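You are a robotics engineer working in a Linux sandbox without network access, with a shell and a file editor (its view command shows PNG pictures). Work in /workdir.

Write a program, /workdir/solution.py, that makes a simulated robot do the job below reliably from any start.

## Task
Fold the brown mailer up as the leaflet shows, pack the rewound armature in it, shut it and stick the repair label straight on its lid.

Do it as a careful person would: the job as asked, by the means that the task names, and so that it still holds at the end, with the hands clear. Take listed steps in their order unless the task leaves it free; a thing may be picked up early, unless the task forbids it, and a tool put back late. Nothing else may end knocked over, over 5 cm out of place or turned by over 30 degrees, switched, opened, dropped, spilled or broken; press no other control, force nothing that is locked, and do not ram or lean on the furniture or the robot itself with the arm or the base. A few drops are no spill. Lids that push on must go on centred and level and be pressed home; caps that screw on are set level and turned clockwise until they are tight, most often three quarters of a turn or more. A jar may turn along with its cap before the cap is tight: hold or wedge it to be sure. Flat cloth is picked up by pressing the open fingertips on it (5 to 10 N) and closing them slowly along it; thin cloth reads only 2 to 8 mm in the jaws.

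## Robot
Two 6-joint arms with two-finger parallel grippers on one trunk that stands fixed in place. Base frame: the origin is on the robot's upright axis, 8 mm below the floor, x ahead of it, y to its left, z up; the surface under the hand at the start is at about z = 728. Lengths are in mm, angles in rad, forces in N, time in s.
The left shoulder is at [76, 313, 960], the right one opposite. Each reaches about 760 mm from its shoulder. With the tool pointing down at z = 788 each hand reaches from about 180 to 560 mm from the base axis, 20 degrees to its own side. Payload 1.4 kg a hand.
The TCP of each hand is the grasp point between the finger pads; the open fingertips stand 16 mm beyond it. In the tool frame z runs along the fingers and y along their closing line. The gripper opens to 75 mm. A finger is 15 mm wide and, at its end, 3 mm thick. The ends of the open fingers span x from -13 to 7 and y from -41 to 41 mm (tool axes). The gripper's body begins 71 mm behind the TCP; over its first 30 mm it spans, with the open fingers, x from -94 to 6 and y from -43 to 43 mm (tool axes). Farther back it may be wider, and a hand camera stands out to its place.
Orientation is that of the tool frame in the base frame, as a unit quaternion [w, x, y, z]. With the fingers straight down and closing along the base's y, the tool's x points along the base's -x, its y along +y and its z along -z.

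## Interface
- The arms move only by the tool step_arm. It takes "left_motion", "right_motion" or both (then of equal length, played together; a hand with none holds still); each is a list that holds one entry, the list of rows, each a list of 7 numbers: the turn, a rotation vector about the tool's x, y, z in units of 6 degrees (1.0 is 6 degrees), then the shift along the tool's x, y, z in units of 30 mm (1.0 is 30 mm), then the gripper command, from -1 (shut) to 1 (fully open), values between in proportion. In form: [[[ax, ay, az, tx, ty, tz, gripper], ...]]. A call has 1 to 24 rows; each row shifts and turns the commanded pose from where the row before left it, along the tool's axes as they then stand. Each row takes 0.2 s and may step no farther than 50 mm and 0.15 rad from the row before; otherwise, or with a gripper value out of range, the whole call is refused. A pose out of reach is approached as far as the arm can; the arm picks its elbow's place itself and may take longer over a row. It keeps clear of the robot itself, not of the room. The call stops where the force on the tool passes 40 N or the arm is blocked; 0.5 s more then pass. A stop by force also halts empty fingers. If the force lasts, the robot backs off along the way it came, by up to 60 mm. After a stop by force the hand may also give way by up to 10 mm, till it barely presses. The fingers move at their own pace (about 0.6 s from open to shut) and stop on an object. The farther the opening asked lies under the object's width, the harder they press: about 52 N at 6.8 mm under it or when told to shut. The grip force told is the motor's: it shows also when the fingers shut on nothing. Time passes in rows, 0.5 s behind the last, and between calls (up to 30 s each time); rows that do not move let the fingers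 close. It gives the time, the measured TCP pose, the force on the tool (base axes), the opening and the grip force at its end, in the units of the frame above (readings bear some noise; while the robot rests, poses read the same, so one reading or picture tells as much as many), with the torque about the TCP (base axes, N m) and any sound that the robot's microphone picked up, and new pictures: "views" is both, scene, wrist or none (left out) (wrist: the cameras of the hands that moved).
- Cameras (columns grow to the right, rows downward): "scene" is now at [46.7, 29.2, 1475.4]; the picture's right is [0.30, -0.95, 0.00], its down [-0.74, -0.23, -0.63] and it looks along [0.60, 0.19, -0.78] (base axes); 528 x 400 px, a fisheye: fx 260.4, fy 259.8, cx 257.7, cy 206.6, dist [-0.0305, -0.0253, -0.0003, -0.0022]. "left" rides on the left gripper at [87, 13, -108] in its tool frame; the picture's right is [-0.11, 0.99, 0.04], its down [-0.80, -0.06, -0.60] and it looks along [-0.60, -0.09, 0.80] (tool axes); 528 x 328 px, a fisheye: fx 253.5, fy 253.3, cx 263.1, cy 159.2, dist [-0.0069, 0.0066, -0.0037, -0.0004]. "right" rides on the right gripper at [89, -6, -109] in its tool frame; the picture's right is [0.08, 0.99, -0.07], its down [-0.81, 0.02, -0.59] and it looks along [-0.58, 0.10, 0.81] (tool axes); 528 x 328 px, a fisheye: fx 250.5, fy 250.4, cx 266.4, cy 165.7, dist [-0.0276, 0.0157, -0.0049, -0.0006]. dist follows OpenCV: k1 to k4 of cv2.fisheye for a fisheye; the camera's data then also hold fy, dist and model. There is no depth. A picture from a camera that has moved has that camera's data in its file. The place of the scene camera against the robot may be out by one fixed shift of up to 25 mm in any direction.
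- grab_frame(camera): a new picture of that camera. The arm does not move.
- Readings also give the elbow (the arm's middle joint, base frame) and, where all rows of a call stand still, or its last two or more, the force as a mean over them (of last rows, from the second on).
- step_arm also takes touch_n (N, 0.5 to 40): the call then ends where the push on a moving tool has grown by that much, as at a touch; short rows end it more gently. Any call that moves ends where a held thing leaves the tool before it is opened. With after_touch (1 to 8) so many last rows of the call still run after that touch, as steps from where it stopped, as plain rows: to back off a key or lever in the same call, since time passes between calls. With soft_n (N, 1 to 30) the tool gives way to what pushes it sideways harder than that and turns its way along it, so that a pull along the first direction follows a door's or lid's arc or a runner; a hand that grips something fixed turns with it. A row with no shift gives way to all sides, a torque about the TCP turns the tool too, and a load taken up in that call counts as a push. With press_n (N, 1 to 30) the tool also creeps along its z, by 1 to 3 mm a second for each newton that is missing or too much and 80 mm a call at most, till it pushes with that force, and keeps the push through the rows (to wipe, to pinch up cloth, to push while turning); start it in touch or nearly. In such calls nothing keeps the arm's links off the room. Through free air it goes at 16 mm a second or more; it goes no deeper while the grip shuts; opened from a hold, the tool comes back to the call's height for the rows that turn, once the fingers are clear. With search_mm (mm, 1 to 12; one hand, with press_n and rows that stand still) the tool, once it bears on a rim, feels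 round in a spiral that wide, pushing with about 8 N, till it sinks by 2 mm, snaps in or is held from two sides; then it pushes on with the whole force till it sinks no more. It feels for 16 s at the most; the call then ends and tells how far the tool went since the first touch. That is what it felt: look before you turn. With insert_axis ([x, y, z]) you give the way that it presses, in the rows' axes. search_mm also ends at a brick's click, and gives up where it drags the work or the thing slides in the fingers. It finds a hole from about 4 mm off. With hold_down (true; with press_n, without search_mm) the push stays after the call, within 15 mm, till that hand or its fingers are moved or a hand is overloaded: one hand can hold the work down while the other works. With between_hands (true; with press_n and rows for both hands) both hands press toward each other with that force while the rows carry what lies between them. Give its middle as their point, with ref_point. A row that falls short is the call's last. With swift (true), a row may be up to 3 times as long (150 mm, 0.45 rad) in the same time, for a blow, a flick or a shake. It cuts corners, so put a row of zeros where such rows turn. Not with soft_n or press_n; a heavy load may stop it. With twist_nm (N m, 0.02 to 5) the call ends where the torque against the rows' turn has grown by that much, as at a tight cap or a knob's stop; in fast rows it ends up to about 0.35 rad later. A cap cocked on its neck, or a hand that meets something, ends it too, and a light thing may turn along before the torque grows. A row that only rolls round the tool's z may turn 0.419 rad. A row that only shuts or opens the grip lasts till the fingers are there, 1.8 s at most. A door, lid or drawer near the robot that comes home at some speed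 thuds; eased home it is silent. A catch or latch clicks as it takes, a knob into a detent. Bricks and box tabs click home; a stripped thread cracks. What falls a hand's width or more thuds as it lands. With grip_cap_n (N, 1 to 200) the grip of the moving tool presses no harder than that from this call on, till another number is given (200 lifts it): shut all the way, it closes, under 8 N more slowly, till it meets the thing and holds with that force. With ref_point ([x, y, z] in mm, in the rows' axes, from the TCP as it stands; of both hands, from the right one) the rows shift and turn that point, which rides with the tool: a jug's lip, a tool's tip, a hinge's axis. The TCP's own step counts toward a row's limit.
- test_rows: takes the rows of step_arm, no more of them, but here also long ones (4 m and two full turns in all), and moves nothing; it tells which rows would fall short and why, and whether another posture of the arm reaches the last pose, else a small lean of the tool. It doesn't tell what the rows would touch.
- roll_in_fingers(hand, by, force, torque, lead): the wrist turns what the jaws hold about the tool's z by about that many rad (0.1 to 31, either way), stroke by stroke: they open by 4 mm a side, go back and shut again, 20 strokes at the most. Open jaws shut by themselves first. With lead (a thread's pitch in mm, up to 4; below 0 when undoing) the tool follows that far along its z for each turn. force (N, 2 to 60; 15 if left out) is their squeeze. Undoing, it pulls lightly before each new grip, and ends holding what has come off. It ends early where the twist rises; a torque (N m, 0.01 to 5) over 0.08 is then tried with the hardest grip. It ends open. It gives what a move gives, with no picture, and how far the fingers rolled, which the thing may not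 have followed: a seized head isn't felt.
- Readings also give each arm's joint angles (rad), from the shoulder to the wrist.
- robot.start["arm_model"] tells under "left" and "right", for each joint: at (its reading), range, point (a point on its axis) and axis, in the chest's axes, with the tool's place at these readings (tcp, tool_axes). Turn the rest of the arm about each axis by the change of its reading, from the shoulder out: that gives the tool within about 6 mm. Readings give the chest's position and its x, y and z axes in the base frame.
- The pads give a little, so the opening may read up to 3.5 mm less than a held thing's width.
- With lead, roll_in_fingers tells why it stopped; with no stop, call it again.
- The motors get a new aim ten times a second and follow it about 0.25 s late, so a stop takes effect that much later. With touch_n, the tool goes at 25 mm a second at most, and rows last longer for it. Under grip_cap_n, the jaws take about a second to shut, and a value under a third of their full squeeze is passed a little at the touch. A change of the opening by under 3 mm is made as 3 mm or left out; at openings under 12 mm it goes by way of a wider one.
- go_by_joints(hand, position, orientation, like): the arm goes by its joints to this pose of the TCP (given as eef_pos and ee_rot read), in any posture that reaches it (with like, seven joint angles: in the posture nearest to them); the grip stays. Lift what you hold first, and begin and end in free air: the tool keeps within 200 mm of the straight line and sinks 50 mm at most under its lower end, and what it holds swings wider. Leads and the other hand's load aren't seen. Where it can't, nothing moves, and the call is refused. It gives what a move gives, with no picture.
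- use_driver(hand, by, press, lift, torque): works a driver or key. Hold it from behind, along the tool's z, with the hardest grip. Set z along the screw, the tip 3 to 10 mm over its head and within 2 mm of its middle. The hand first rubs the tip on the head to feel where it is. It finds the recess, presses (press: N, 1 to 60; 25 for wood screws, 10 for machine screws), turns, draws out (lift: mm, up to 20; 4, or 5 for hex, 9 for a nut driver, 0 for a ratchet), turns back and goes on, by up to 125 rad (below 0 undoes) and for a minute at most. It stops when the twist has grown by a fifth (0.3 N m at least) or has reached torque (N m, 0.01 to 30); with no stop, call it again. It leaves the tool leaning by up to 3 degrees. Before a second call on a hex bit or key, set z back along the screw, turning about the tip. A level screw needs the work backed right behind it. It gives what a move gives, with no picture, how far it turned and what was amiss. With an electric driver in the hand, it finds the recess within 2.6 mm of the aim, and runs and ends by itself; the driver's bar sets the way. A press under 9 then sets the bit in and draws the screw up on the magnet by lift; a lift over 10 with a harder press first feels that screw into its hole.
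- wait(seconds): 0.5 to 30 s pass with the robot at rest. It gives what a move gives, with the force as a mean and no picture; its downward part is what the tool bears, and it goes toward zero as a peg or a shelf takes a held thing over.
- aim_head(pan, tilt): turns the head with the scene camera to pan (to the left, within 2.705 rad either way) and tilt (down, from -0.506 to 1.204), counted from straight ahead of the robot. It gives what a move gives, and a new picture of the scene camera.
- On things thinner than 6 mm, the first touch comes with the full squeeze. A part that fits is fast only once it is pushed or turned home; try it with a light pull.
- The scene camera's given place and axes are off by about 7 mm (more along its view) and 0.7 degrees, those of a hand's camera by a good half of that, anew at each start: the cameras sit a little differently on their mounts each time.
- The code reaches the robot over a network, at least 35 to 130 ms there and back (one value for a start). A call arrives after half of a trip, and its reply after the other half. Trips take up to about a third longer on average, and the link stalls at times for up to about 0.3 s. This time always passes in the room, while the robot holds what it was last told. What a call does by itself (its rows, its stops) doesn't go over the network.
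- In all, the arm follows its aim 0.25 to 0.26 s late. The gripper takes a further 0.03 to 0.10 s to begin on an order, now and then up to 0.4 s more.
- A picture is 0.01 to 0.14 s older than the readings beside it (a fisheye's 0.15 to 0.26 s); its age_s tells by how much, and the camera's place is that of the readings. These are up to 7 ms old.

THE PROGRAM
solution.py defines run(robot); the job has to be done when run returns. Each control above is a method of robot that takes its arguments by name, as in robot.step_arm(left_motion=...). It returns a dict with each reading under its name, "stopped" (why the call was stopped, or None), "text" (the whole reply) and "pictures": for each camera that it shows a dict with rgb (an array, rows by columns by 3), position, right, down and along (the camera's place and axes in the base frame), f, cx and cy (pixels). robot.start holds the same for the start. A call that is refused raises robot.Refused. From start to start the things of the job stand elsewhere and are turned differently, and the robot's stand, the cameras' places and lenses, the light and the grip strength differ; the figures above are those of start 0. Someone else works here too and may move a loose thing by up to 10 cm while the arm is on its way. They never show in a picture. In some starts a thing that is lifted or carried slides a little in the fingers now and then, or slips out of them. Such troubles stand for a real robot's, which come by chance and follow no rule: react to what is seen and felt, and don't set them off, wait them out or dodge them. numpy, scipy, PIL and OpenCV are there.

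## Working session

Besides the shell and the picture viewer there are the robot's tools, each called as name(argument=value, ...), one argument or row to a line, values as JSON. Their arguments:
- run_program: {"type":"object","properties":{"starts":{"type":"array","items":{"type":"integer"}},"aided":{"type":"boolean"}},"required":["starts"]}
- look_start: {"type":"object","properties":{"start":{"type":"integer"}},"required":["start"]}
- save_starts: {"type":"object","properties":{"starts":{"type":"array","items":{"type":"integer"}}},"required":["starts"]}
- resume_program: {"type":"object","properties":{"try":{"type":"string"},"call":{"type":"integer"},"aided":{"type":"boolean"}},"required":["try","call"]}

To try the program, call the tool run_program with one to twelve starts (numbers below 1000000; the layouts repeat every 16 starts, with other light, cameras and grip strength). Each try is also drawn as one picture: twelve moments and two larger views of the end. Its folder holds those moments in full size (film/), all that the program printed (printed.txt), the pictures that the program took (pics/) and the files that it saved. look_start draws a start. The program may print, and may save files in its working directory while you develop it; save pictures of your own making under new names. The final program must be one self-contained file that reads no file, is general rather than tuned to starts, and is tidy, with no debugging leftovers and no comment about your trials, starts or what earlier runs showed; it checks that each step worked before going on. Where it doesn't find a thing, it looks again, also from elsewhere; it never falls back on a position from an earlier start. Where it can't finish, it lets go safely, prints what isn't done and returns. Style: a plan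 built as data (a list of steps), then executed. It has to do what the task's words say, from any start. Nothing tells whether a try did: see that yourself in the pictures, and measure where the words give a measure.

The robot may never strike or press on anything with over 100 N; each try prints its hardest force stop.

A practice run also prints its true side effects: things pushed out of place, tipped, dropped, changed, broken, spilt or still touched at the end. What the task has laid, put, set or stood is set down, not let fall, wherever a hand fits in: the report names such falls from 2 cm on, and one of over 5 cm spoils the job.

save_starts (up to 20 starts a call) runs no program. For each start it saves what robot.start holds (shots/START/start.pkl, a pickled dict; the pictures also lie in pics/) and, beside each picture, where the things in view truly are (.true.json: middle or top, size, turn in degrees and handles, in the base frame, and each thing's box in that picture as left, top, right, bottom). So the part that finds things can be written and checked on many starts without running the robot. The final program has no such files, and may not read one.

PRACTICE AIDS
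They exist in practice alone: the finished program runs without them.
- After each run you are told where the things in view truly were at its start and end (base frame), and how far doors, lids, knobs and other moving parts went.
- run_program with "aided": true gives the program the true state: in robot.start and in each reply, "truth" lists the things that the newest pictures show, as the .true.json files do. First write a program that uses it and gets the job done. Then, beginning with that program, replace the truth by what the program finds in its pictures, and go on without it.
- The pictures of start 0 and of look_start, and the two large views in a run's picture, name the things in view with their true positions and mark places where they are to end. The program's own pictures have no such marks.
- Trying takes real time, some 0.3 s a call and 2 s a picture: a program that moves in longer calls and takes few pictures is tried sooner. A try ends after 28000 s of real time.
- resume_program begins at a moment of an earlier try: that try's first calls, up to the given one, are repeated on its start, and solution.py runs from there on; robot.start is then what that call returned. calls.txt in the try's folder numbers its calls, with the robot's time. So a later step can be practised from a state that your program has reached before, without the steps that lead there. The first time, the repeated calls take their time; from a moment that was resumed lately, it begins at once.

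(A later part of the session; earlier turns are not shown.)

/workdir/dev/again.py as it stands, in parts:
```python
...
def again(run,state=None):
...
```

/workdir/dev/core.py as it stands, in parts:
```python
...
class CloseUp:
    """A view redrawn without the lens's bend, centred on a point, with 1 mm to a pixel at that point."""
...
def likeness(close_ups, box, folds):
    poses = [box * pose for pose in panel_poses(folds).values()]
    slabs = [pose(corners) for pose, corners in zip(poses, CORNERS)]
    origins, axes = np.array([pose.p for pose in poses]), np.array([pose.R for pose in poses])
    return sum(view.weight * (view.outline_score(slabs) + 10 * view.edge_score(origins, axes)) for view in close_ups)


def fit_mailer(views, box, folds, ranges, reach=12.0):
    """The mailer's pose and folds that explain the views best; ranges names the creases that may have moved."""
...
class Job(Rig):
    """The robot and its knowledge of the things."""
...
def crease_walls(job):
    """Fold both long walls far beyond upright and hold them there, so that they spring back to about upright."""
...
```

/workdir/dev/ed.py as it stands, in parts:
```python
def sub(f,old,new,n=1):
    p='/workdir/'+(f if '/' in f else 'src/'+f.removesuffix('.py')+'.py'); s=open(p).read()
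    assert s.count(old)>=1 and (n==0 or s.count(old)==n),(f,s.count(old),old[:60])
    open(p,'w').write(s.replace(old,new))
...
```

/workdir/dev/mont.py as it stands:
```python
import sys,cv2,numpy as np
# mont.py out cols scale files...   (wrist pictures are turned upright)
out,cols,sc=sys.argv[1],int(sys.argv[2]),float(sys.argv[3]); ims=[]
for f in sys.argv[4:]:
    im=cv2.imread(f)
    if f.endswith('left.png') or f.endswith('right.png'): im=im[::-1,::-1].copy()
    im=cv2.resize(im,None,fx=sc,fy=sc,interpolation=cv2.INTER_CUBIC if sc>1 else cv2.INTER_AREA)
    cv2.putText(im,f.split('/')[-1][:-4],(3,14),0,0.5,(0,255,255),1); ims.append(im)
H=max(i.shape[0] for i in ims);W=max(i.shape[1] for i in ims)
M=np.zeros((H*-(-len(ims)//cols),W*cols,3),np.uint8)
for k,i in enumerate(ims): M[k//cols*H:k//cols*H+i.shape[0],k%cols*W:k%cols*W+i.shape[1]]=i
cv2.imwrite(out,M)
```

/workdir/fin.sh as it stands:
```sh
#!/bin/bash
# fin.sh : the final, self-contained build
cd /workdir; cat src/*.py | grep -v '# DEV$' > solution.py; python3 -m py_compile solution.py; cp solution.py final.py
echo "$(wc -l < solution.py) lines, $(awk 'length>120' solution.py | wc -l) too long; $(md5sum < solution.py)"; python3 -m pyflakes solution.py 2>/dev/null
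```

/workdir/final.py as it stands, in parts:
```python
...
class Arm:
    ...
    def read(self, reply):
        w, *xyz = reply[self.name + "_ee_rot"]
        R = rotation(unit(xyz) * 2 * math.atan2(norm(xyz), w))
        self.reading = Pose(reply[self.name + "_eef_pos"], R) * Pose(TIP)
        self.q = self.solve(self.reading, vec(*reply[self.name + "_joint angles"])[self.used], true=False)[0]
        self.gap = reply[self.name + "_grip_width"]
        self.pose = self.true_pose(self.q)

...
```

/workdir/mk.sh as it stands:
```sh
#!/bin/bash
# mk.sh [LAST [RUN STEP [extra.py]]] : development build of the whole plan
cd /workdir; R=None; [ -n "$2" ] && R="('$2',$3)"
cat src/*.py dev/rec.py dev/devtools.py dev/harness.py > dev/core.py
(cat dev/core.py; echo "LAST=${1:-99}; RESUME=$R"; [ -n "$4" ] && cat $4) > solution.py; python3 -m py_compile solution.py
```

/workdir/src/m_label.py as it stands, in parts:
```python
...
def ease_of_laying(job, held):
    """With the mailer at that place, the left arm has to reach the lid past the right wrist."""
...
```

View /workdir/runs/126_start141/film.png

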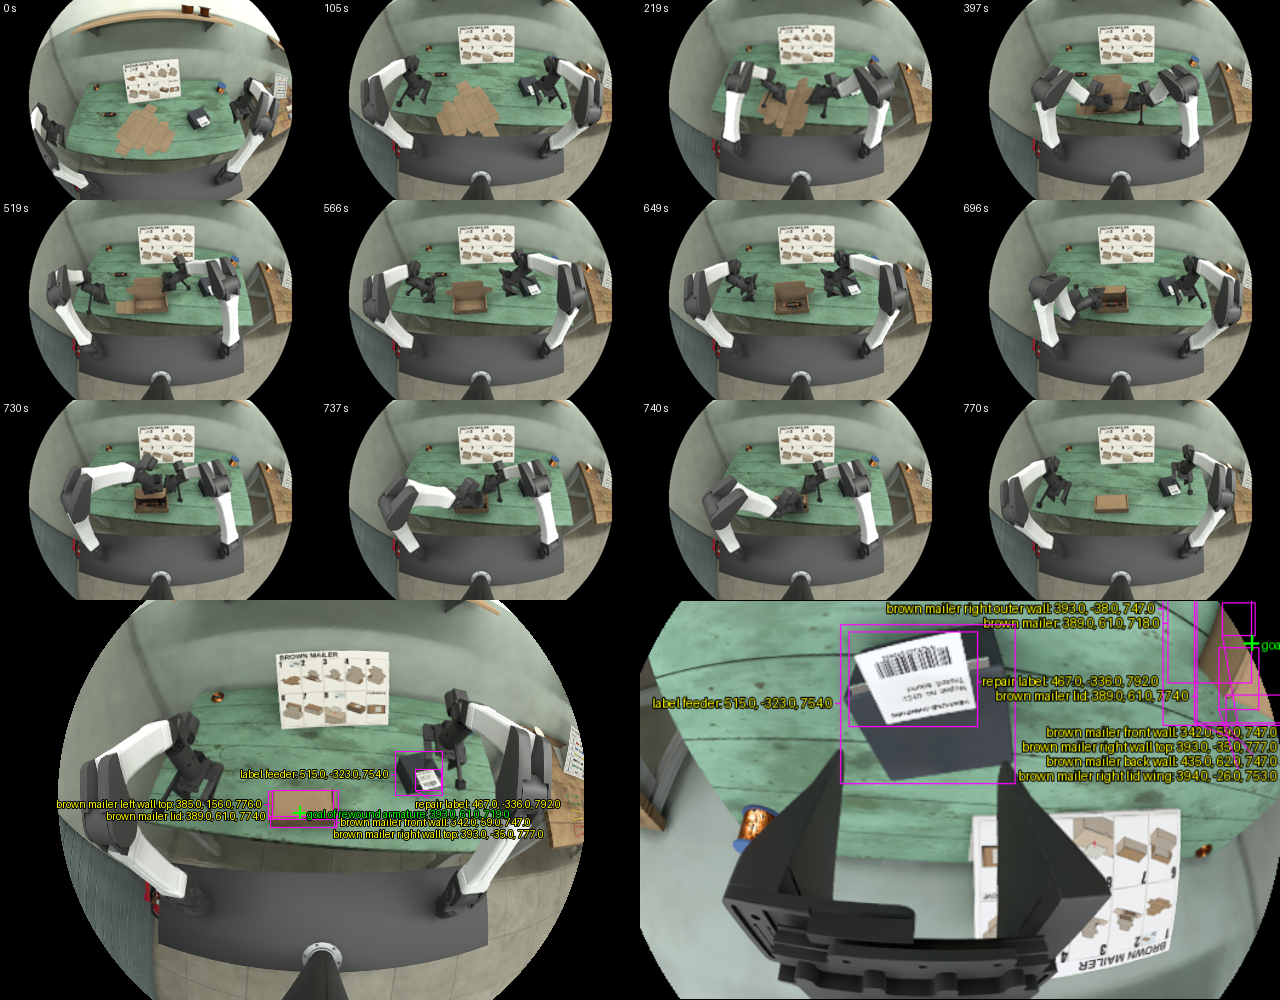

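View /workdir/runs/126_start60/film.png

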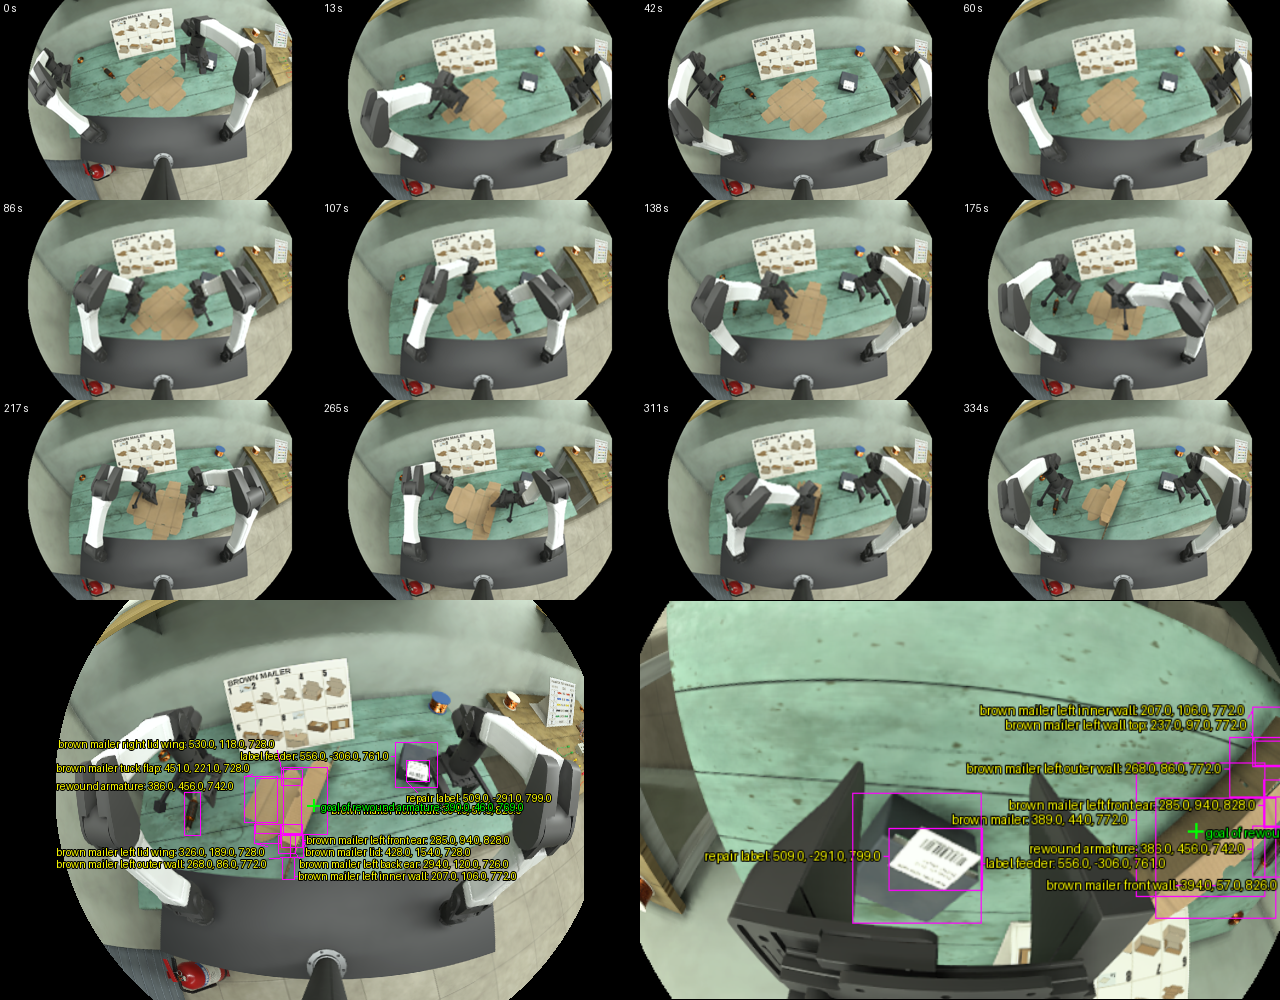

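```bash
cd /workdir && tail -n 3 runs/126_start141/out.txt | cut -c1-1200; echo; tail -n 6 runs/126_start60/out.txt | cut -c1-1500; cat src/m_label.py
```

```text
 look err -2,-0,1 |  .0,-2 err -2,-0,-0 lid=8 tuck=57 |  .-2,1 err -2,-0,-0 tuck=70 |  .1,1 err -2,-0,-0 tuck=88 |  .1,1 err -2,-0,-0 tuck=109 |  .-0,-1 err -2,-0,-0 tuck=124 |  .3,-1 err -2,-0,-0 lid=11 |  .1,2 err -2,-0,-0 lid=18 |  .1,1 err -2,-0,-0 lid=28 |  .0,0 err -2,-0,-0 lid=35 |  .-0,-1 err -2,-0,-0 lid=44 tuck=129 |  .-1,-2 err -2,-0,-0 lid=52 |  .-1,-1 err -2,-0,-0 lid=60 tuck=126 |  .pressed err -2,-0,-0 lid=92 tuck=88 |  look tuck=88(110) | #531 16:shut_lid (389, 60, -87) | 
label [479.5 -337.6 792.1] 15.6 0.85 1.00 | lab.err [3.4 3.7 -0.2] 0.0 tilt 0 | CRASH NameError("name 'place' is not defined") [('perform', 2168), ('take_label', 2011), ('choose_pinch', 1961), ('<genexpr>', 1961), ('ease_of_laying', 1943)] | #534 17:x (389, 60, -87) | 
cpu 90.0 | 

 look err -2,-1,0 |  .free err -2,0,0 tilt 6 B=6 | bench 1.1 [0. 1.7 -0.4] | #157 5:raise_front (365, -24, -14) err -3,-1,0 B=22 F=48 | 
 .under err -3,-1,0 F=143 Lfe=-14 Rfe=-14 |  .both err -3,-1,0 B=135 Lfe=-18 Rfe=-18 |  .down err -3,-1,0 B=144 F=98 Lbe=-17 Lfe=-6 Rbe=-17 |  look B=85 F=86(110) Lbe=-6(0) Rbe=-6(0) Rfe=-6(0) | #182 6:crease_walls (361, -26, -16) | 
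turn the mailer to face the robot: the front wall was missed
turn the mailer to face the robot: the front wall was missed
#198 7:x (389, 44, -19) err 9,76,-4 tilt 74 B=74 Lbe=-2 Rbe=-2 | 
cpu 27.6 | 
# ---------------------------------------------------------------- the label

LABEL_PLACE = flat_pose(20, 1.5, RIM + 0.5, 90)      # on the shut mailer
LIP = vec(-11, 0, 0)                                 # the label overhangs its feeder from here
OVERHANG = 22.0
LAYING = 35.0                                        # the hand's slope when it lays the label


def fit_label(views, guess, doubt):
    """The label's pose, within doubt of a guess, and the share of its outline that was found there."""
    points, normals = outline_marks(LABEL, 3)
    pose = guess
    for reach in (16, 9, 5, 3):
        steps, edges = np.arange(-reach - 1, reach + 1.01, 0.5), []
        for view in views:
            pixels, across = across_edges(view, pose.inverse() * view.pose, points, normals, np.cross(normals, Z))
            blue = view.sample(pixels[:, None] + steps[None, :, None] * across[:, None])[..., 2]
            white = np.percentile(view.sample(view.project(pose([0.8 * points])))[..., 2], 85) + 1
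            beyond = np.maximum.accumulate(blue[:, ::-1], axis=1)[:, ::-1]       # so that the print does not count
            beyond = np.minimum(beyond / white, 1.15)
            scores = beyond[:, :-4] - beyond[:, 4:]
            place, good = peak_of(scores)
            good &= (scores.max(axis=1) > 0.15) & (beyond[:, 0] > 0.6)
            edges.append((view, points[good], (pixels + (steps[2] + 0.5 * place)[:, None] * across)[good], across[good]))

        def misses(twist):
            moved = pose.nudged(twist)
            return np.concatenate([*(((view.project(moved(marks)) - seen) * across).sum(axis=1)
                                     for view, marks, seen, across in edges), guess.twist_to(moved) / doubt])

        fit = least_squares(misses, np.zeros(6), loss="soft_l1", f_scale=reach / 5, x_scale=(0.02, 0.02, 0.02, 1, 1, 1))
        pose = pose.nudged(fit.x)
    return pose, np.sum(abs(fit.fun[:-6]) < 1.5) / len(points) / len(views)


LYING = (0.002, 0.002, 0.1, 10, 10, 0.3)             # the doubt about a label that lies at a known height
HANGING = (0.3, 0.3, 0.2, 10, 10, 10)


def pinching(corner, skew, spin):
    """The hand's pose in the frame of the flat label, which it holds by a corner of its foot."""
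    axes = turn(Z, -skew) @ hand(-90, 0, 90) @ turn(Z, spin)
    return Pose(LIP + (-8 - abs(skew) / 8, 25 * corner, 0), axes) * Pose(3 * X)


def sloped(slope):
    return hinge(LIP, Y, slope)


def leeway(job, pose):
    """How far the right arm keeps from its limits and from the robot's own body, in mm or half degrees."""
    arm, margins = job.right, []
    for raised in (pose, Pose(70 * Z) * pose):
        q, reached = arm.solve_afresh(raised)
        corners = raised(HAND_CORNERS)
        x, _, z = np.vstack([corners, arm.chain(q)[0][3:]]).T
        off_plate = np.hypot(np.maximum(x - 160, 0), np.maximum(z - 893, 0))
        margins += [99 if reached else -99, *(off_plate[:-3] - 10), *(off_plate[-3:] - 45),
                    *(np.linalg.norm((corners - arm.points[0])[:, :2], axis=1) - 60),
                    *(2 * np.degrees(np.minimum(q - np.maximum(arm.low, ELBOW_BENT), arm.high - q)))]
    return min(margins)


def ease_of_laying(job, held):
    """With the mailer at that place, the left arm has to reach the lid past the right wrist."""
    pose, shoulder = place * LABEL_PLACE * sloped(LAYING) * held, job.left.points[0]
    reach = (place.p - shoulder) * (1, 1, 0)
    aside = np.cross(unit(reach), Z) @ (pose(WRIST) - shoulder)
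    return min(14, leeway(job, pose)) + min(0, aside - 140) / 3 + min(0, 420 - norm(reach)) / 8 \
        - moved_by(place, job.box) ** 0.4


def choose_pinch(job):
    """A way to hold the label, the slope at which to take it, and a pose of the mailer at which it can be laid."""
    places = [flat_pose(FACING.x, y, job.level, yaw) for y in (-10, 50, 110, 170) for yaw in (-84, -72, -60)]
    places = [job.box, *(place for place in places
                         if job.bench.least(job.bench.clearance, laid(place, dots(-185, 185, -55, 75))) > 15)]
    choices = []
    for spin in (0, 180):
        for skew in (-25, -12, 0, 12, 25):
            held = pinching(1 if skew > 0 else -1, skew, spin)
            taking, slope = max((min(20, leeway(job, job.label * sloped(slope) * held)) - abs(slope - 50) / 4, slope)
                                for slope in (40, 50, 60, 68))
            ease, k = max((ease_of_laying(job, held), k) for k, place in enumerate(places))
            choices.append((taking + ease - abs(skew) / 5, held, slope, places[k]))
    note("pinch", [int(c[0]) for c in choices])  # DEV
    return max(choices, key=lambda choice: choice[0])[1:]


def carry_mailer(job, goal):
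    """Slide the folded mailer to goal between the fingertips of both hands."""
    start, both, axes = job.box, ends(job, RIGHT), hand(90, 15, 25)

    def clamping(end, share, onward):
        first, last, now = (pose * start.inverse() * end.at((103, 0, 30), axes).pose
                            for pose in (start, goal, start.toward(goal, share)))
        inward = -end.side * start.toward(goal, share).R[:, 0]
        return Aim(now, 6 * inward + onward * (last.p - first.p) / (norm(last.p - first.p) + 3))

    job.move({end.arm: [end.at((x, 0, z), axes, gap=0) for x, z in ((150, 100), (120, 30))] for end in both})
    job.move({end.arm: [clamping(end, 0, 0), *(clamping(end, share, 1.3) for share in np.linspace(0, 1, 5))]
              for end in both}, 60)
    job.box = goal
    job.move({end.arm: [end.at((x, 0, z), axes) for x, z in ((105, 30), (120, 30), (150, 100))] for end in both}, 80)
    inspect(job, LID_AJAR)


def find_label(job):
    """Find the label on its feeder from close by."""
    arm, top = job.right, job.level + FEEDER_HEIGHT + 0.6
    job.park(*job.arms)
    for _ in range(3):
        point = vec(*job.label.p[:2], top)
        out = (point - arm.points[0])[:2]
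        axes = reaching(arm, point, hand(bearing(out), np.clip((norm(out) - 330) / 5, 0, 20)))
        job.travel({arm: Aim(Pose(point, axes) * Pose((-15, 0, -85)), gap=75)})
        view = job.view(arm)
        pose, score = spot(view, LABEL_LOOK, job.level, cells_near(point, 140))
        pose, found = fit_label([view], flat_pose(*pose.p[:2], top, pose.yaw), LYING)
        note("label", pose.p, pose.yaw, f"{score:.2f} {found:.2f}"); label_report(job, pose)  # DEV
        if score > 0.45 and found > 0.6:
            job.label = pose
            return
        job.label = job.search(LABEL_LOOK)[1]
    raise Trouble("the label was not found")


def take_label(job):
    """Curl a corner of the label's overhang up between the jaws, and peel the label off its feeder from there."""
    if job.label_held or job.label_laid:
        return
    arm = job.right
    find_label(job)
    held, slope, place = choose_pinch(job)
    note(slope, place.p, place.yaw)  # DEV
    if place is not job.box:
        carry_mailer(job, place)
        find_label(job)

    def curling(share, gap, below=0.0, off=ZERO):
        edge = sloped(share * slope)(LIP - OVERHANG * X) - sloped(slope)(LIP - OVERHANG * X)
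        return Aim(job.label * Pose(edge + off) * sloped(slope) * Pose((gap / 2 - below) * Z) * held, gap=gap)

    def peeling(rise, twist, pull):
        twisted = hinge(held.p, X, math.copysign(twist, held.p[1]))
        return Aim(job.label * Pose((min(0.4 * rise, 25), 0, rise)) * sloped(slope) * twisted * held, pull * Z, 0)

    job.swing(arm, curling(0, 70, 5, vec(0, 0, 90)))
    for off, speed in ((vec(-12, 0, 35), 150), (vec(-12, 0, 0), 60), (ZERO, 40)):
        job.move({arm: curling(0, 70, 5, off)}, speed)
        job.settle(arm)
    job.move({arm: [curling(0, 65), curling(0.3, 48), curling(0.6, 30), curling(1, 0)]}, 40, pause=2, grip_cap_n=200)
    for twist in (8, 14, 20):
        job.move({arm: [peeling(0, 0, 5), peeling(3, twist, 5), peeling(30, twist, 1)]}, 30)
        note("peel", job.label.inverse()(arm.pose.p), arm.gap)  # DEV
        if arm.pose.p[2] > arm.aim.pose.p[2] - 6:
            break
    else:
        job.move({arm: peeling(0, 0, 0)}, 60)
        raise Trouble("the label did not come off")
    job.move({arm: [peeling(60, twist, 0), peeling(90, 0, 0)]}, 50)
    left_behind = spot(job.view(arm), LABEL_LOOK, job.level, cells_near(job.label.p, 12), [job.label.yaw])[1]
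    note("behind", float(left_behind)); feeder(job)  # DEV
    require(left_behind < 0.6, "the label was missed")
    job.label_held = sloped(15) * held


def over_label(label, x, y, z, force=0.0):
    """The left hand's aim above a label on the lid."""
    return Aim(label * Pose((x, y, z), hand(-90, 18, -20)), -force * Z, 0)


def watch_lid(job):
    """Two views of the label's place by the left hand."""
    views = []
    for x, y, heading in ((70, 70, -65), (55, 40, -105)):
        job.move({job.left: Aim(job.box * LABEL_PLACE * Pose((x, y, 100), hand(heading, 5, -12)), gap=75)}, pause=1)
        views.append(job.view(job.left))
    return views


def label_on_lid(job, view):
    """Where the label lies on the lid, and the share of its outline that shows."""
    place = job.box * LABEL_PLACE
    seen, found = fit_label([view], place, HANGING)
    off = place.inverse() * seen; note("on lid", off.p, off.yaw, float(found)); label_report(job)  # DEV
    return flat_pose(*seen.p[:2], place.p[2], seen.yaw) if found > 0.5 else place, found


def laying(job, above=0.0, share=0.0, back=0.0, gap=0.0):
    """The right hand's aim with the label's head at a height above a place, and a share of the way down behind it."""
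    slope = max(3.0, LAYING + math.degrees(math.asin(job.label_held.R[2, 2])))
    angle, reach = (1 - share) * slope, 33 - LIP[0]
    swing = Pose((reach * (1 - cos(angle)), 0, reach * sin(angle) + above))
    jaw = job.label_held.R[:, 1]                                 # a label that sags to one side swerves as it bends
    swerve = 0.015 * slope * math.degrees(math.atan(jaw[1] / jaw[2]))
    place = job.box * LABEL_PLACE * flat_pose(1.5, 3, 0, -np.clip(swerve, -2.5, 2.5))
    return Aim(place * swing * sloped(slope) * job.label_held * Pose(-back * Z), gap=gap)


def align_label(job):
    """See how the label sits in the jaws, where its corner is bent, and hold it just over its place."""
    right = job.right
    job.move({right: [laying(job, 85), laying(job, 55)]})
    for kinks in (range(-34, 58, 13), (0,), (0,), (0,)):
        job.settle(right)
        views, expected = watch_lid(job), right.pose * job.label_held.inverse()
        fits = [fit_label(views, expected * sloped(-kink), HANGING) for kink in kinks]
        seen, found = max(fits, key=lambda fit: fit[1])
        off = expected.inverse() * seen; note("in hand", off.p, np.degrees(rotvec(off.R)), float(found)); label_report(job, seen)  # DEV
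        if found < 0.2:
            job.label_held = None
        require(found > 0.35, "the label does not show in the hand")
        job.label_held = seen.inverse() * right.pose
        job.move({right: laying(job, 14)}, 60)
        if moved_by(seen, expected) < 3:
            break
    job.settle(right)


def lay_label(job):
    """Lay the label on the lid, where it sticks at the first touch, and tack it down before letting go."""
    if job.label_laid:
        return
    left, right = job.arms
    job.move({right: Aim(Pose(np.minimum(right.aim.pose.p, (560, -280, np.inf)), right.aim.pose.R))})
    job.travel({left: over_label(job.box * LABEL_PLACE, 50, 120, 110)})
    job.fit([job.view(), *watch_lid(job)], {})
    align_label(job)
    job.move({right: [laying(job, 1, share) for share in np.linspace(0, 1, 5)]}, 40)
    job.label = label_on_lid(job, job.view(left))[0]
    job.move({left: [over_label(job.label, 20, 20, 70), over_label(job.label, 8, 0, 20)]})
    job.move({left: [over_label(job.label, 8, 0, 0, force) for force in (0, 6)]}, 40, pause=2)
    label_report(job)  # DEV
    away, job.label_held = [laying(job, 1, 1, back, 12) for back in (0, 32)], None
    job.label_laid = True
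    job.move({right: away}, 40)
    job.move({left: over_label(job.label, 8, 0, 15)})


def press_label(job):
    """Press the label on all over, and see that it sits straight."""
    left = job.left
    job.park(left)
    job.swing(job.right, job.parked(job.right))
    job.travel({left: over_label(job.label, 0, 0, 12)})
    for x, y in ((0, 0), (0, -23), (-22, -23), (-22, 0), (-22, 23), (0, 23), (22, 23), (22, 0), (22, -23)):
        job.move({left: [over_label(job.label, x, y, z, force)
                         for z, force in ((12, 0), (0, 0), *3 * [(0, 6)], (12, 0))]}, 70)
    views = watch_lid(job)
    job.fit(views, {})
    job.label, found = label_on_lid(job, views[1])
    off = (job.box * LABEL_PLACE).inverse() * job.label
    job.park(left)
    require(found > 0.6 and abs(off.yaw) < 5 and norm(off.p) < 10, "the label is not straight in its place")
```

```bash
cd /workdir && cat > dev/lint.py <<'EOF'
# lint.py FILE : undefined globals, unused globals/locals/arguments, wrong argument counts of top-level functions
import sys,symtable,builtins,ast,re
src=open(sys.argv[1]).read(); top=symtable.symtable(src,'f','exec'); tree=ast.parse(src)
defined={s.get_name() for s in top.get_symbols() if s.is_assigned() or s.is_imported() or s.is_namespace()}|set(dir(builtins))
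def walk(t):
    for s in t.get_symbols():
        if s.is_global() and s.is_referenced() and s.get_name() not in defined: print('UNDEFINED',s.get_name(),'in',t.get_name(),t.get_lineno())
    for c in t.get_children(): walk(c)
walk(top)
fs={n.name:n for n in tree.body if isinstance(n,ast.FunctionDef)}
def scan(n,local):
    if isinstance(n,(ast.FunctionDef,ast.Lambda)):
        local=dict(local)
        for m in ast.walk(n):
            if isinstance(m,ast.arg): local[m.arg]=None
            if isinstance(m,ast.Name) and isinstance(m.ctx,ast.Store): local[m.id]=None
        for m in ast.walk(n):
            if isinstance(m,ast.FunctionDef) and m is not n: local[m.name]=m
    if isinstance(n,ast.Call) and isinstance(n.func,ast.Name) and local.get(n.func.id) and not any(isinstance(a,ast.Starred) for a in n.args):
        a=local[n.func.id].args; k=len(n.args)+len(n.keywords)
        if k<len(a.args)-len(a.defaults) or len(n.args)>len(a.args) and not a.vararg: print('ARGUMENTS',n.func.id,n.lineno)
    for c in ast.iter_child_nodes(n): scan(c,local)
scan(tree,fs)
if len(sys.argv)>2:
    for n in ast.walk(tree):
        if isinstance(n,ast.FunctionDef):
            loads={m.id for m in ast.walk(n) if isinstance(m,ast.Name) and isinstance(m.ctx,ast.Load)}
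            for v in {m.id for m in ast.walk(n) if isinstance(m,ast.Name) and isinstance(m.ctx,ast.Store)}|{a.arg for a in n.args.args}:
                if v not in loads and v not in('_','self'): print('unused',v,'in',n.name)
    words=re.findall(r'\w+',src)
    for v in sorted((defined-set(dir(builtins)))|{n.name for n in ast.walk(tree) if isinstance(n,ast.FunctionDef)}|{n.attr for n in ast.walk(tree) if isinstance(n,ast.Attribute) and isinstance(n.ctx,ast.Store)}):
        if words.count(v)<2 and not v.startswith('__') and v!='run': print('unused global',v)
EOF
cat > tmp/e.py <<'EOF'
import sys; sys.path.insert(0,'dev'); from ed import *
sub('src/m_label.py','def ease_of_laying(job, held):','def ease_of_laying(job, held, place):')
sub('src/m_label.py','max((ease_of_laying(job, held), k)','max((ease_of_laying(job, held, place), k)')
EOF
cat dev/ed.py; cat src/*.py | grep -v '# DEV$' > tmp/all.py; python3 dev/lint.py tmp/all.py all; python3 tmp/e.py;  cat src/*.py | grep -v '# DEV$' > tmp/all.py; echo after; python3 dev/lint.py tmp/all.py all; diff <(sed -n '/the label$/,$p' final.py) <(sed -n '/the label$/,$p' tmp/all.py) | head -120
echo 'python3 dev/lint.py solution.py' >> mk.sh; sed -i 's#python3 -m pyflakes solution.py 2>/dev/null#python3 dev/lint.py solution.py all#' fin.sh
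```

```text
def sub(f,old,new,n=1):
    p='/workdir/'+(f if '/' in f else 'src/'+f.removesuffix('.py')+'.py'); s=open(p).read()
    assert s.count(old)>=1 and (n==0 or s.count(old)==n),(f,s.count(old),old[:60])
    open(p,'w').write(s.replace(old,new))
def span(f,a,b,new):
    """replace from the start of a up to (not including) b; b=None: to the end"""
    p='/workdir/'+(f if '/' in f else 'src/'+f.removesuffix('.py')+'.py'); s=open(p).read()
    assert s.count(a)==1,(f,s.count(a),a[:60]); i=s.index(a); j=len(s) if b is None else s.index(b,i+1)
    open(p,'w').write(s[:i]+new+s[j:])
UNDEFINED place in ease_of_laying 1909
unused reached in row_to
unused score in calibrate
unused global NAMES
unused global on_level
after
unused reached in row_to
unused score in calibrate
unused global NAMES
unused global on_level
64c64
< def ease_of_laying(job, place, held):
---
> def ease_of_laying(job, held, place):
84c84
<             ease, k = max((ease_of_laying(job, place, held), k) for k, place in enumerate(places))
---
>             ease, k = max((ease_of_laying(job, held, place), k) for k, place in enumerate(places))
113,114c113,115
<         job.travel({arm: Aim(Pose(point, reaching(arm, point, hand(bearing(point - arm.points[0]))))
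<                              * Pose((-15, 0, -85)), gap=75)})
---
>         out = (point - arm.points[0])[:2]
>         axes = reaching(arm, point, hand(bearing(out), np.clip((norm(out) - 330) / 5, 0, 20)))
>         job.travel({arm: Aim(Pose(point, axes) * Pose((-15, 0, -85)), gap=75)})
162,164c163,165
< def over_label(job, x, y, z, force=0.0, gap=0.0):
<     """The left hand's aim above the label's place."""
<     return Aim(job.box * LABEL_PLACE * Pose((x, y, z), hand(-90, 18, -20)), -force * Z, gap)
---
> def over_label(label, x, y, z, force=0.0):
>     """The left hand's aim above a label on the lid."""
>     return Aim(label * Pose((x, y, z), hand(-90, 18, -20)), -force * Z, 0)
175a177,183
> def label_on_lid(job, view):
>     """Where the label lies on the lid, and the share of its outline that shows."""
>     place = job.box * LABEL_PLACE
>     seen, found = fit_label([view], place, HANGING)
>     return flat_pose(*seen.p[:2], place.p[2], seen.yaw) if found > 0.5 else place, found
> 
> 
177c185
<     """The right hand's aim with the label's head at a height above its place, and a share of the way down behind it."""
---
>     """The right hand's aim with the label's head at a height above a place, and a share of the way down behind it."""
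181,182c189,191
<     side = math.copysign(1, job.label_held.p[1])                 # as it bends, it swerves to the side that is held
<     place = job.box * LABEL_PLACE * flat_pose(0, -2 * side, 0, -1.8 * side)
---
>     jaw = job.label_held.R[:, 1]                                 # a label that sags to one side swerves as it bends
>     swerve = 0.015 * slope * math.degrees(math.atan(jaw[1] / jaw[2]))
>     place = job.box * LABEL_PLACE * flat_pose(1.5, 3, 0, -np.clip(swerve, -2.5, 2.5))
193c202,203
<         seen, found = max((fit_label(views, expected * sloped(-kink), HANGING) for kink in kinks), key=lambda fit: fit[1])
---
>         fits = [fit_label(views, expected * sloped(-kink), HANGING) for kink in kinks]
>         seen, found = max(fits, key=lambda fit: fit[1])
205c215
<     """Lay the label on the lid, and tack it down before letting go."""
---
>     """Lay the label on the lid, where it sticks at the first touch, and tack it down before letting go."""
210c220
<     job.travel({left: over_label(job, 50, 120, 110)})
---
>     job.travel({left: over_label(job.box * LABEL_PLACE, 50, 120, 110)})
214,215c224,226
<     job.move({left: [over_label(job, 20, 20, 70), over_label(job, 8, 0, 20)]})
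<     job.move({left: [over_label(job, 8, 0, 0), over_label(job, 8, 0, 0, 6)]}, 40, pause=2)
---
>     job.label = label_on_lid(job, job.view(left))[0]
>     job.move({left: [over_label(job.label, 20, 20, 70), over_label(job.label, 8, 0, 20)]})
>     job.move({left: [over_label(job.label, 8, 0, 0, force) for force in (0, 6)]}, 40, pause=2)
219c230
<     job.move({left: over_label(job, 8, 0, 15)})
---
>     job.move({left: over_label(job.label, 8, 0, 15)})
224c235,236
<     job.park(job.left)
---
>     left = job.left
>     job.park(left)
226c238
<     job.travel({job.left: over_label(job, 0, 0, 12)})
---
>     job.travel({left: over_label(job.label, 0, 0, 12)})
228,231c240,246
<         job.move({job.left: [over_label(job, x, y, z, force) for z, force in ((12, 0), (0, 0), *3 * [(0, 6)], (12, 0))]}, 70)
<     seen, found = fit_label(watch_lid(job), job.box * LABEL_PLACE, HANGING)
<     off = (job.box * LABEL_PLACE).inverse() * seen
<     job.park(job.left)
---
>         job.move({left: [over_label(job.label, x, y, z, force)
>                          for z, force in ((12, 0), (0, 0), *3 * [(0, 6)], (12, 0))]}, 70)
>     views = watch_lid(job)
>     job.fit(views, {})
>     job.label, found = label_on_lid(job, views[1])
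>     off = (job.box * LABEL_PLACE).inverse() * job.label
>     job.park(left)
```

```bash
cd /workdir && cat src/e_track.py; sed -n 178,200p runs/126_start60/calls.txt | cut -c1-200; ls runs/126_start60/pics | tail -20; grep -ho "look[^|]*| #[0-9]* 6:crease" runs/12[0-9]*/out.txt runs/11[0-9]*/out.txt | grep -o "B=[^ ]* F=[^ ]*" | tr '\n' ';'
```

```text
# ---------------------------------------------------------------- following the mailer while it is folded

NAMES = list(PANELS)
CORNERS = [np.array([(x, y, z) for x, y in panel.outline for z in (0, CARD)]) for panel in PANELS.values()]
EDGE_POINTS, EDGE_NORMALS, EDGE_FREE = (np.concatenate(part) for part in zip(*MARKS.values()))
EDGE_OWNERS = np.concatenate([np.full(len(points), k) for k, (points, _, _) in enumerate(MARKS.values())])
HALF = 260                                           # half the side of the maps below, at 1 mm a cell


def panel_map():
    cells = np.full((2 * HALF, 2 * HALF), 255, np.uint8)
    for k, panel in enumerate(PANELS.values()):
        cv2.fillPoly(cells, [np.int32(np.round(panel.outline)) + HALF], k)
    return cells


PANEL_MAP = panel_map()


class CloseUp:
    """A view redrawn without the lens's bend, centred on a point, with 1 mm to a pixel at that point."""

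    def __init__(self, view, point, stuff=card):
        along = unit(point - view.pose.p)
        right = unit(np.cross(view.pose.R[:, 1], along))
        self.pose = Pose(view.pose.p, np.c_[right, np.cross(along, right), along])
        self.focus = max(150.0, norm(point - view.pose.p))
        self.weight = min(1.0, 300 / self.focus)
        rows, columns = np.mgrid[-HALF:HALF, -HALF:HALF]
        pixels = view.project(self.pose(np.dstack([columns, rows, np.full(rows.shape, self.focus)])))
        self.evidence = view.sample(pixels, stuff(view))
        for corners in view.fingers:
            hidden = cv2.convexHull(np.int32(np.clip(self.project(corners), -9999, 9999)))
            cv2.fillConvexPoly(self.evidence, hidden, 0)
        self.inner = np.float32(ndimage.minimum_filter(self.evidence, 7) > 0)
        self.shade = view.sample(pixels, np.log(view.smooth[..., :2].sum(axis=2) + 30))

    def project(self, points):
        local = (points - self.pose.p) @ self.pose.R
        return HALF + self.focus * local[..., :2] / np.maximum(local[..., 2:], 10)

    def outline_score(self, slabs):
        """How much more card than background the slabs cover."""
        mask = np.zeros(self.evidence.shape, np.uint8)
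        for corners in slabs:
            cv2.fillConvexPoly(mask, cv2.convexHull(np.int32(16 * self.project(corners))), 1, shift=4)
        return cv2.mean(self.evidence, mask)[0] * cv2.countNonZero(mask)

    def edge_score(self, origins, axes):
        """How well the panels' visible edges lie on changes of shade within the card."""
        R, eye = axes[EDGE_OWNERS], self.pose.p
        points = origins[EDGE_OWNERS] + np.einsum("nij,nj->ni", R, EDGE_POINTS)
        outward, face = np.einsum("nij,nj->ni", R, EDGE_NORMALS), R[:, :, 2]
        rays = points - eye
        corner = -np.sign((rays * outward).sum(axis=1) * (rays * face).sum(axis=1))
        points = points + (CARD / 2 * corner * EDGE_FREE)[:, None] * face
        eyes, flat_rays = np.einsum("kij,ki->kj", axes, eye - origins)[:, None], (points - eye) @ axes
        share = (CARD / 2 - eyes[..., 2]) / (flat_rays[..., 2] + 1e-9)
        x, y = (np.clip(eyes[..., k] + share * flat_rays[..., k] + HALF + 0.5, 0, 2 * HALF - 1).astype(int)
                for k in (0, 1))
        seen = ~((PANEL_MAP[y, x] == np.arange(len(axes))[:, None]) & (share > 0) & (share < 0.98)).any(axis=0)
        pixels = self.project(points[seen])
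        tangents = self.project(points[seen] + np.cross(outward[seen], face[seen])) - pixels
        lengths = np.linalg.norm(tangents, axis=1) + 1e-6
        across = 1.2 * np.c_[-tangents[:, 1], tangents[:, 0]] / lengths[:, None]
        sides = np.float32([pixels + across, pixels - across])
        shade, inner = (cv2.remap(image, sides, None, cv2.INTER_LINEAR) for image in (self.shade, self.inner))
        step = (np.tanh(abs(shade[0] - shade[1]) / 0.15) - 0.25) * inner.min(axis=0)
        return float(step @ np.minimum(lengths, 1.0))


def climb(score, best, low, high, steps):
    """The values between low and high that score best: by sweeps, then by a cloud of trials that shrinks."""
    for k in 2 * list(range(len(best))):
        trials = np.tile(best, (int((high[k] - low[k]) / steps[k]) + 2, 1))
        trials[1:, k] = np.linspace(low[k], high[k], len(trials) - 1)
        best = max(trials, key=score)
    dice, spread = np.random.default_rng(0), np.diag((0.6 * steps) ** 2)
    for _ in range(12):
        trials = dice.multivariate_normal(best, spread, 24)
        elite = np.array(sorted(trials, key=score)[-5:])
        spread = 0.6 * spread + 0.4 * (elite - best).T @ (elite - best) / len(elite)
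        best = elite.mean(axis=0)
    return best


def likeness(close_ups, box, folds):
    poses = [box * pose for pose in panel_poses(folds).values()]
    slabs = [pose(corners) for pose, corners in zip(poses, CORNERS)]
    origins, axes = np.array([pose.p for pose in poses]), np.array([pose.R for pose in poses])
    return sum(view.weight * (view.outline_score(slabs) + 10 * view.edge_score(origins, axes)) for view in close_ups)


def fit_mailer(views, box, folds, ranges, reach=12.0):
    """The mailer's pose and folds that explain the views best; ranges names the creases that may have moved."""
    close_ups = [CloseUp(view, box((0, 10, 45))) for view in views]

    def unpack(x):
        return flat_pose(x[-3], x[-2], box.p[2], x[-1]), {**folds, **dict(zip(ranges, x))}

    place, slack = vec(*box.p[:2], box.yaw), vec(reach, reach, 3 + reach / 4)
    low, high = np.array([*ranges.values(), *zip(place - slack, place + slack)]).T
    guess = np.clip(vec(*(folds.get(name, 0) for name in ranges), *place), low, high)
    steps = vec(*[3] * len(ranges), *np.maximum(slack / 12, (3, 3, 1.5)))
    return unpack(climb(lambda x: likeness(close_ups, *unpack(x)), guess, low, high, steps))


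178 293.1 s step_arm
179 294.8 s step_arm
180 295.0 s grab_frame
181 295.2 s grab_frame
182 295.3 s grab_frame
183 301.8 s step_arm
184 303.7 s step_arm
185 305.8 s step_arm
186 306.7 s step_arm
187 307.5 s step_arm
188 308.8 s step_arm
189 310.9 s step_arm
190 313.0 s step_arm
191 317.1 s step_arm
192 320.4 s step_arm
193 321.6 s step_arm
194 323.7 s step_arm
195 325.0 s step_arm
196 327.2 s step_arm
197 329.3 s step_arm
198 333.4 s step_arm
193_scene.json
193_scene.png
196_right.json
196_right.png
197_left.json
197_left.png
198_scene.json
198_scene.png
203_right.json
203_right.png
204_left.json
204_left.png
205_scene.json
205_scene.png
209_scene.json
209_scene.png
210_left.json
210_left.png
211_right.json
211_right.png
B=86 F=85;B=86 F=85;B=87 F=86(89);B=86 F=85;B=87 F=85;B=86 F=86;B=84 F=86;B=85 F=86(110);B=86 F=85;B=85 F=86;B=85 F=86;B=87 F=85;B=86 F=86;B=86 F=86;B=86 F=86;B=85 F=87;B=86 F=85;B=86 F=86;B=87 F=85;
```

```bash
cd /workdir && cat dev/again.py dev/show.py; python3 dev/mont.py tmp/m.png 3 1 runs/126_start60/pics/209_scene.png runs/126_start60/pics/210_left.png runs/126_start60/pics/211_right.png
```

```text
# again(run, state=None) -> job whose robot replays the log (from the call of that state)
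import sys; sys.path.insert(0,'/workdir/dev')
import core
from core import *
from geo import log
def again(run,state=None):
    L=log(run)
    class Robot:
        class Refused(Exception): pass
        start=L[0][2]; n=0; tag=''; truth={}
        def __getattr__(s,name):
            def g(**kw):
                s.n+=1; assert L[s.n][0]==name,(s.n,name); o=L[s.n][2]; s.truth.update({t['name']:t for t in o.get('truth') or []}); return o
            return g
    r=Robot()
    if state is None: return Job(r),L
    job,r.n=load_state(f'/workdir/runs/{run}/state{state}.pkl'); job.robot=r; job.__dict__={**Job(r).__dict__,**job.__dict__}
    for x in L[:r.n+1]: r.truth.update({t['name']:t for t in x[2].get('truth') or []})
    if job.bench_tints is None:
        for x in L[:r.n+1]:
            if x[0]=='grab_frame' and not x[3]:
                c=x[1]['camera']; v=View(x[2]['pictures'][c]); job.bench_seen[c].append(v.bench_tints()[:2])
                if c=='scene': job.bench_tints=np.median(job.bench_seen[c],axis=0)-v.foot_tints()[:2]
    return job,L
# show.py RUN STEP FROM TO : tips in the believed box frame at the end of each call
import sys; sys.path.insert(0,'/workdir/dev')
from core import *
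from geo import log
import glob
np.set_printoptions(precision=0,suppress=True,linewidth=200)
L=log(sys.argv[1]); d=sorted(glob.glob(f'/workdir/runs/{sys.argv[1]}*'),key=len)[0]
job,n=load_state(sys.argv[2] if '/' in sys.argv[2] else f'{d}/state{sys.argv[2]}.pkl'); off=int(open(d+'/calls.txt').read().strip().split('\n')[-1].split()[0])-(len(L)-1)
I=lambda v:' '.join(str(int(round(x))) for x in v)
for i in range(int(sys.argv[3]),min(int(sys.argv[4])+1,len(L)+off)):
    nm,kw,o,tag=L[i-off]
    if nm=='grab_frame':
        cv2.imwrite(f'/workdir/tmp/p{i}.png',o['pictures'][kw['camera']]['rgb'][...,::-1]); print(i,kw['camera'],end='; '); continue
    for a in job.arms:
        if a.name+'_motion' in kw:
            a.read(o); print(i,a.name[0],len(kw[a.name+'_motion'][0]),'p',I(job.box.inverse()(a.pose.p)),'gap',a.gap,'q',I(np.degrees(a.q)),'F',I(o[a.name+'_force']),o.get('heard') or '')
```

View /workdir/tmp/m.png

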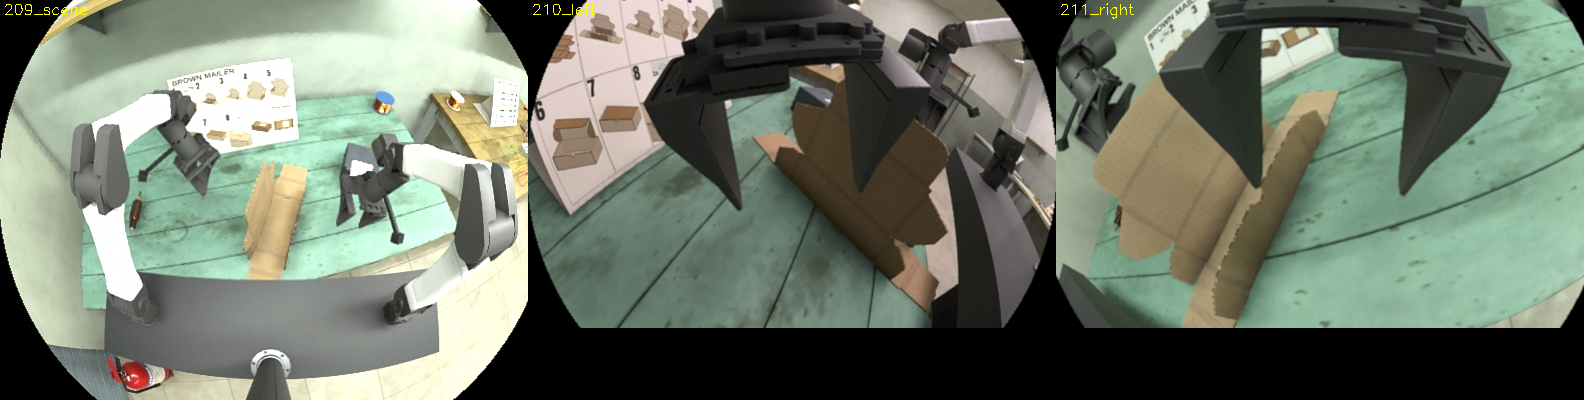

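```bash
cd /workdir && cat dev/geo.py | head -30; cat > tmp/t.py <<'EOF'
import sys; sys.path.insert(0,'dev')
from again import *
import glob,os
class Stop(Exception): pass
for run in ['126_start60','126_start141','126_start56','126_start49','126_start52','126_start55']:
    job,L=again(run,6)
    got=[]
    def fit(self,views,ranges): got.append((views,ranges)); raise Stop
    Job.fit=fit; core.note=lambda *a:None
    try: crease_walls(job)
    except Stop: pass
    views,ranges=got[0]
    box,folds=fit_mailer(views,job.box,job.folds,ranges)
    cu=[CloseUp(v,box((0,10,45))) for v in views]
    print(run,folds)
    for c in cu:
        s=np.array([likeness([c],box,{**folds,'front':f}) for f in range(40,120,5)]); print('  ',np.int32(s-s[9]))
EOF
python3 tmp/t.py
```

```text
import pickle,json,numpy as np,cv2
def load(s):
    d=pickle.load(open(f'/workdir/shots/{s}/start.pkl','rb'))
    T={}
    for c in ['scene','left','right']:
        for t in json.load(open(f'/workdir/shots/{s}/pics/000_{c}.true.json'))['things']: T[t['name']]=t
    return d,T
def project(p,P):
    P=np.asarray(P,float)-p['position']
    x,y,z=P@p['right'],P@p['down'],P@p['along']
    r=np.hypot(x,y)+1e-9; t=np.arctan2(r,z); k=p['dist']
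    td=t*(1+k[0]*t**2+k[1]*t**4+k[2]*t**6+k[3]*t**8)
    return np.stack([p['cx']+p['f']*td*x/r,p['cy']+p['fy']*td*y/r],-1)
def ray(p,uv):
    uv=np.asarray(uv,float); a=(uv[...,0]-p['cx'])/p['f']; b=(uv[...,1]-p['cy'])/p['fy']
    td=np.hypot(a,b)+1e-9; t=td.copy(); k=p['dist']
    for _ in range(12): t=td/(1+k[0]*t**2+k[1]*t**4+k[2]*t**6+k[3]*t**8)
    s=np.sin(t)/td
    return (a*s)[...,None]*np.array(p['right'])+(b*s)[...,None]*np.array(p['down'])+np.cos(t)[...,None]*np.array(p['along'])
def onz(p,uv,z):
    d=ray(p,uv); return p['position']+d*((z-p['position'][2])/d[...,2:3])
import glob
def log(run):
    f=open(sorted(glob.glob(f'/workdir/runs/{run}*/log.pkl'),key=len)[0],'rb'); out=[]
    while True:
        try: out.append(pickle.load(f))
        except Exception: return out
126_start60 {'front': np.float64(109.95329063069107), 'back': np.float64(84.9686348318278)}
   [-3777 -3470 -3127 -2748 -2346 -1917 -1453  -977  -484     0   227   190   167   167   161   153]
   [ 2  2  2  3  3  3  3  3  3  0  0  0 -2 -2 -6 -2]
   [-3130 -1322  -260  -265  -305  -305  -302  -221   -59     0  -289  -275  -255  -170  -124  -398]
126_start141 {'front': np.float64(83.68982760525857), 'back': np.float64(87.62905219313075)}
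   [-2906 -2662 -2402 -2097 -1786 -1440 -1081  -709  -335     0    -2   -27   -38   -41   -43   -47]
   [  1   1   1   0   1   2   1   0   0   0   0  -5  -8  -8 -10 -18]
   [-2133  -543  -220  -239  -264  -272  -269  -176    65     0  -218  -246  -193  -110  -336  -437]
126_start56 {'front': np.float64(86.01340444389066), 'back': np.float64(86.19516085214447)}
   [-3831 -3529 -3184 -2815 -2398 -1951 -1488 -1016  -510     0   169   156   108   101    94    90]
   [ -8  -8 -10 -11 -10  -8  -7  -4  -3   0   1   3   3   6   7   6]
   [-2116  -334  -232  -273  -316  -294  -273  -161    24     0  -232  -220  -129  -369  -520  -517]
126_start49 {'front': np.float64(84.01148122527827), 'back': np.float64(86.44968886408903)}
   [-3502 -3221 -2906 -2555 -2170 -1766 -1324  -869  -403     0  -188  -175  -250  -269  -276  -291]
   [ -5  -5  -9 -11  -5  -5  -2  -2  -1   0   1   2   2   1  -1  -5]
   [-2209  -495  -187  -226  -258  -258  -248  -182    68     0  -179  -192  -106   -74  -387  -380]
126_start52 {'front': np.float64(82.61917662596493), 'back': np.float64(86.6531615764884)}
   [-3747 -3400 -2992 -2573 -2130 -1658 -1168  -669  -188     0   -36   -79   -77   -77   -79   -89]
   [ 0 -1 -2 -3 -3 -3 -2 -1  0  0  0  3 -2 -3  0 -6]
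   [-1846   -82  -121  -147  -198  -202  -170  -110    42     0  -175  -183   -96   -91  -378  -395]
126_start55 {'front': np.float64(86.10307885362332), 'back': np.float64(87.03569924432928)}
   [-3693 -3403 -3079 -2715 -2316 -1891 -1453  -978  -477     0    42     9   -67   -80   -79   -91]
   [-4 -2 -4 -4 -5 -6 -2  0  0  0  0  0  0  0 -1 -2]
   [-2392  -604  -240  -294  -325  -313  -280  -190    12     0  -227  -239  -199  -129  -417  -492]
```

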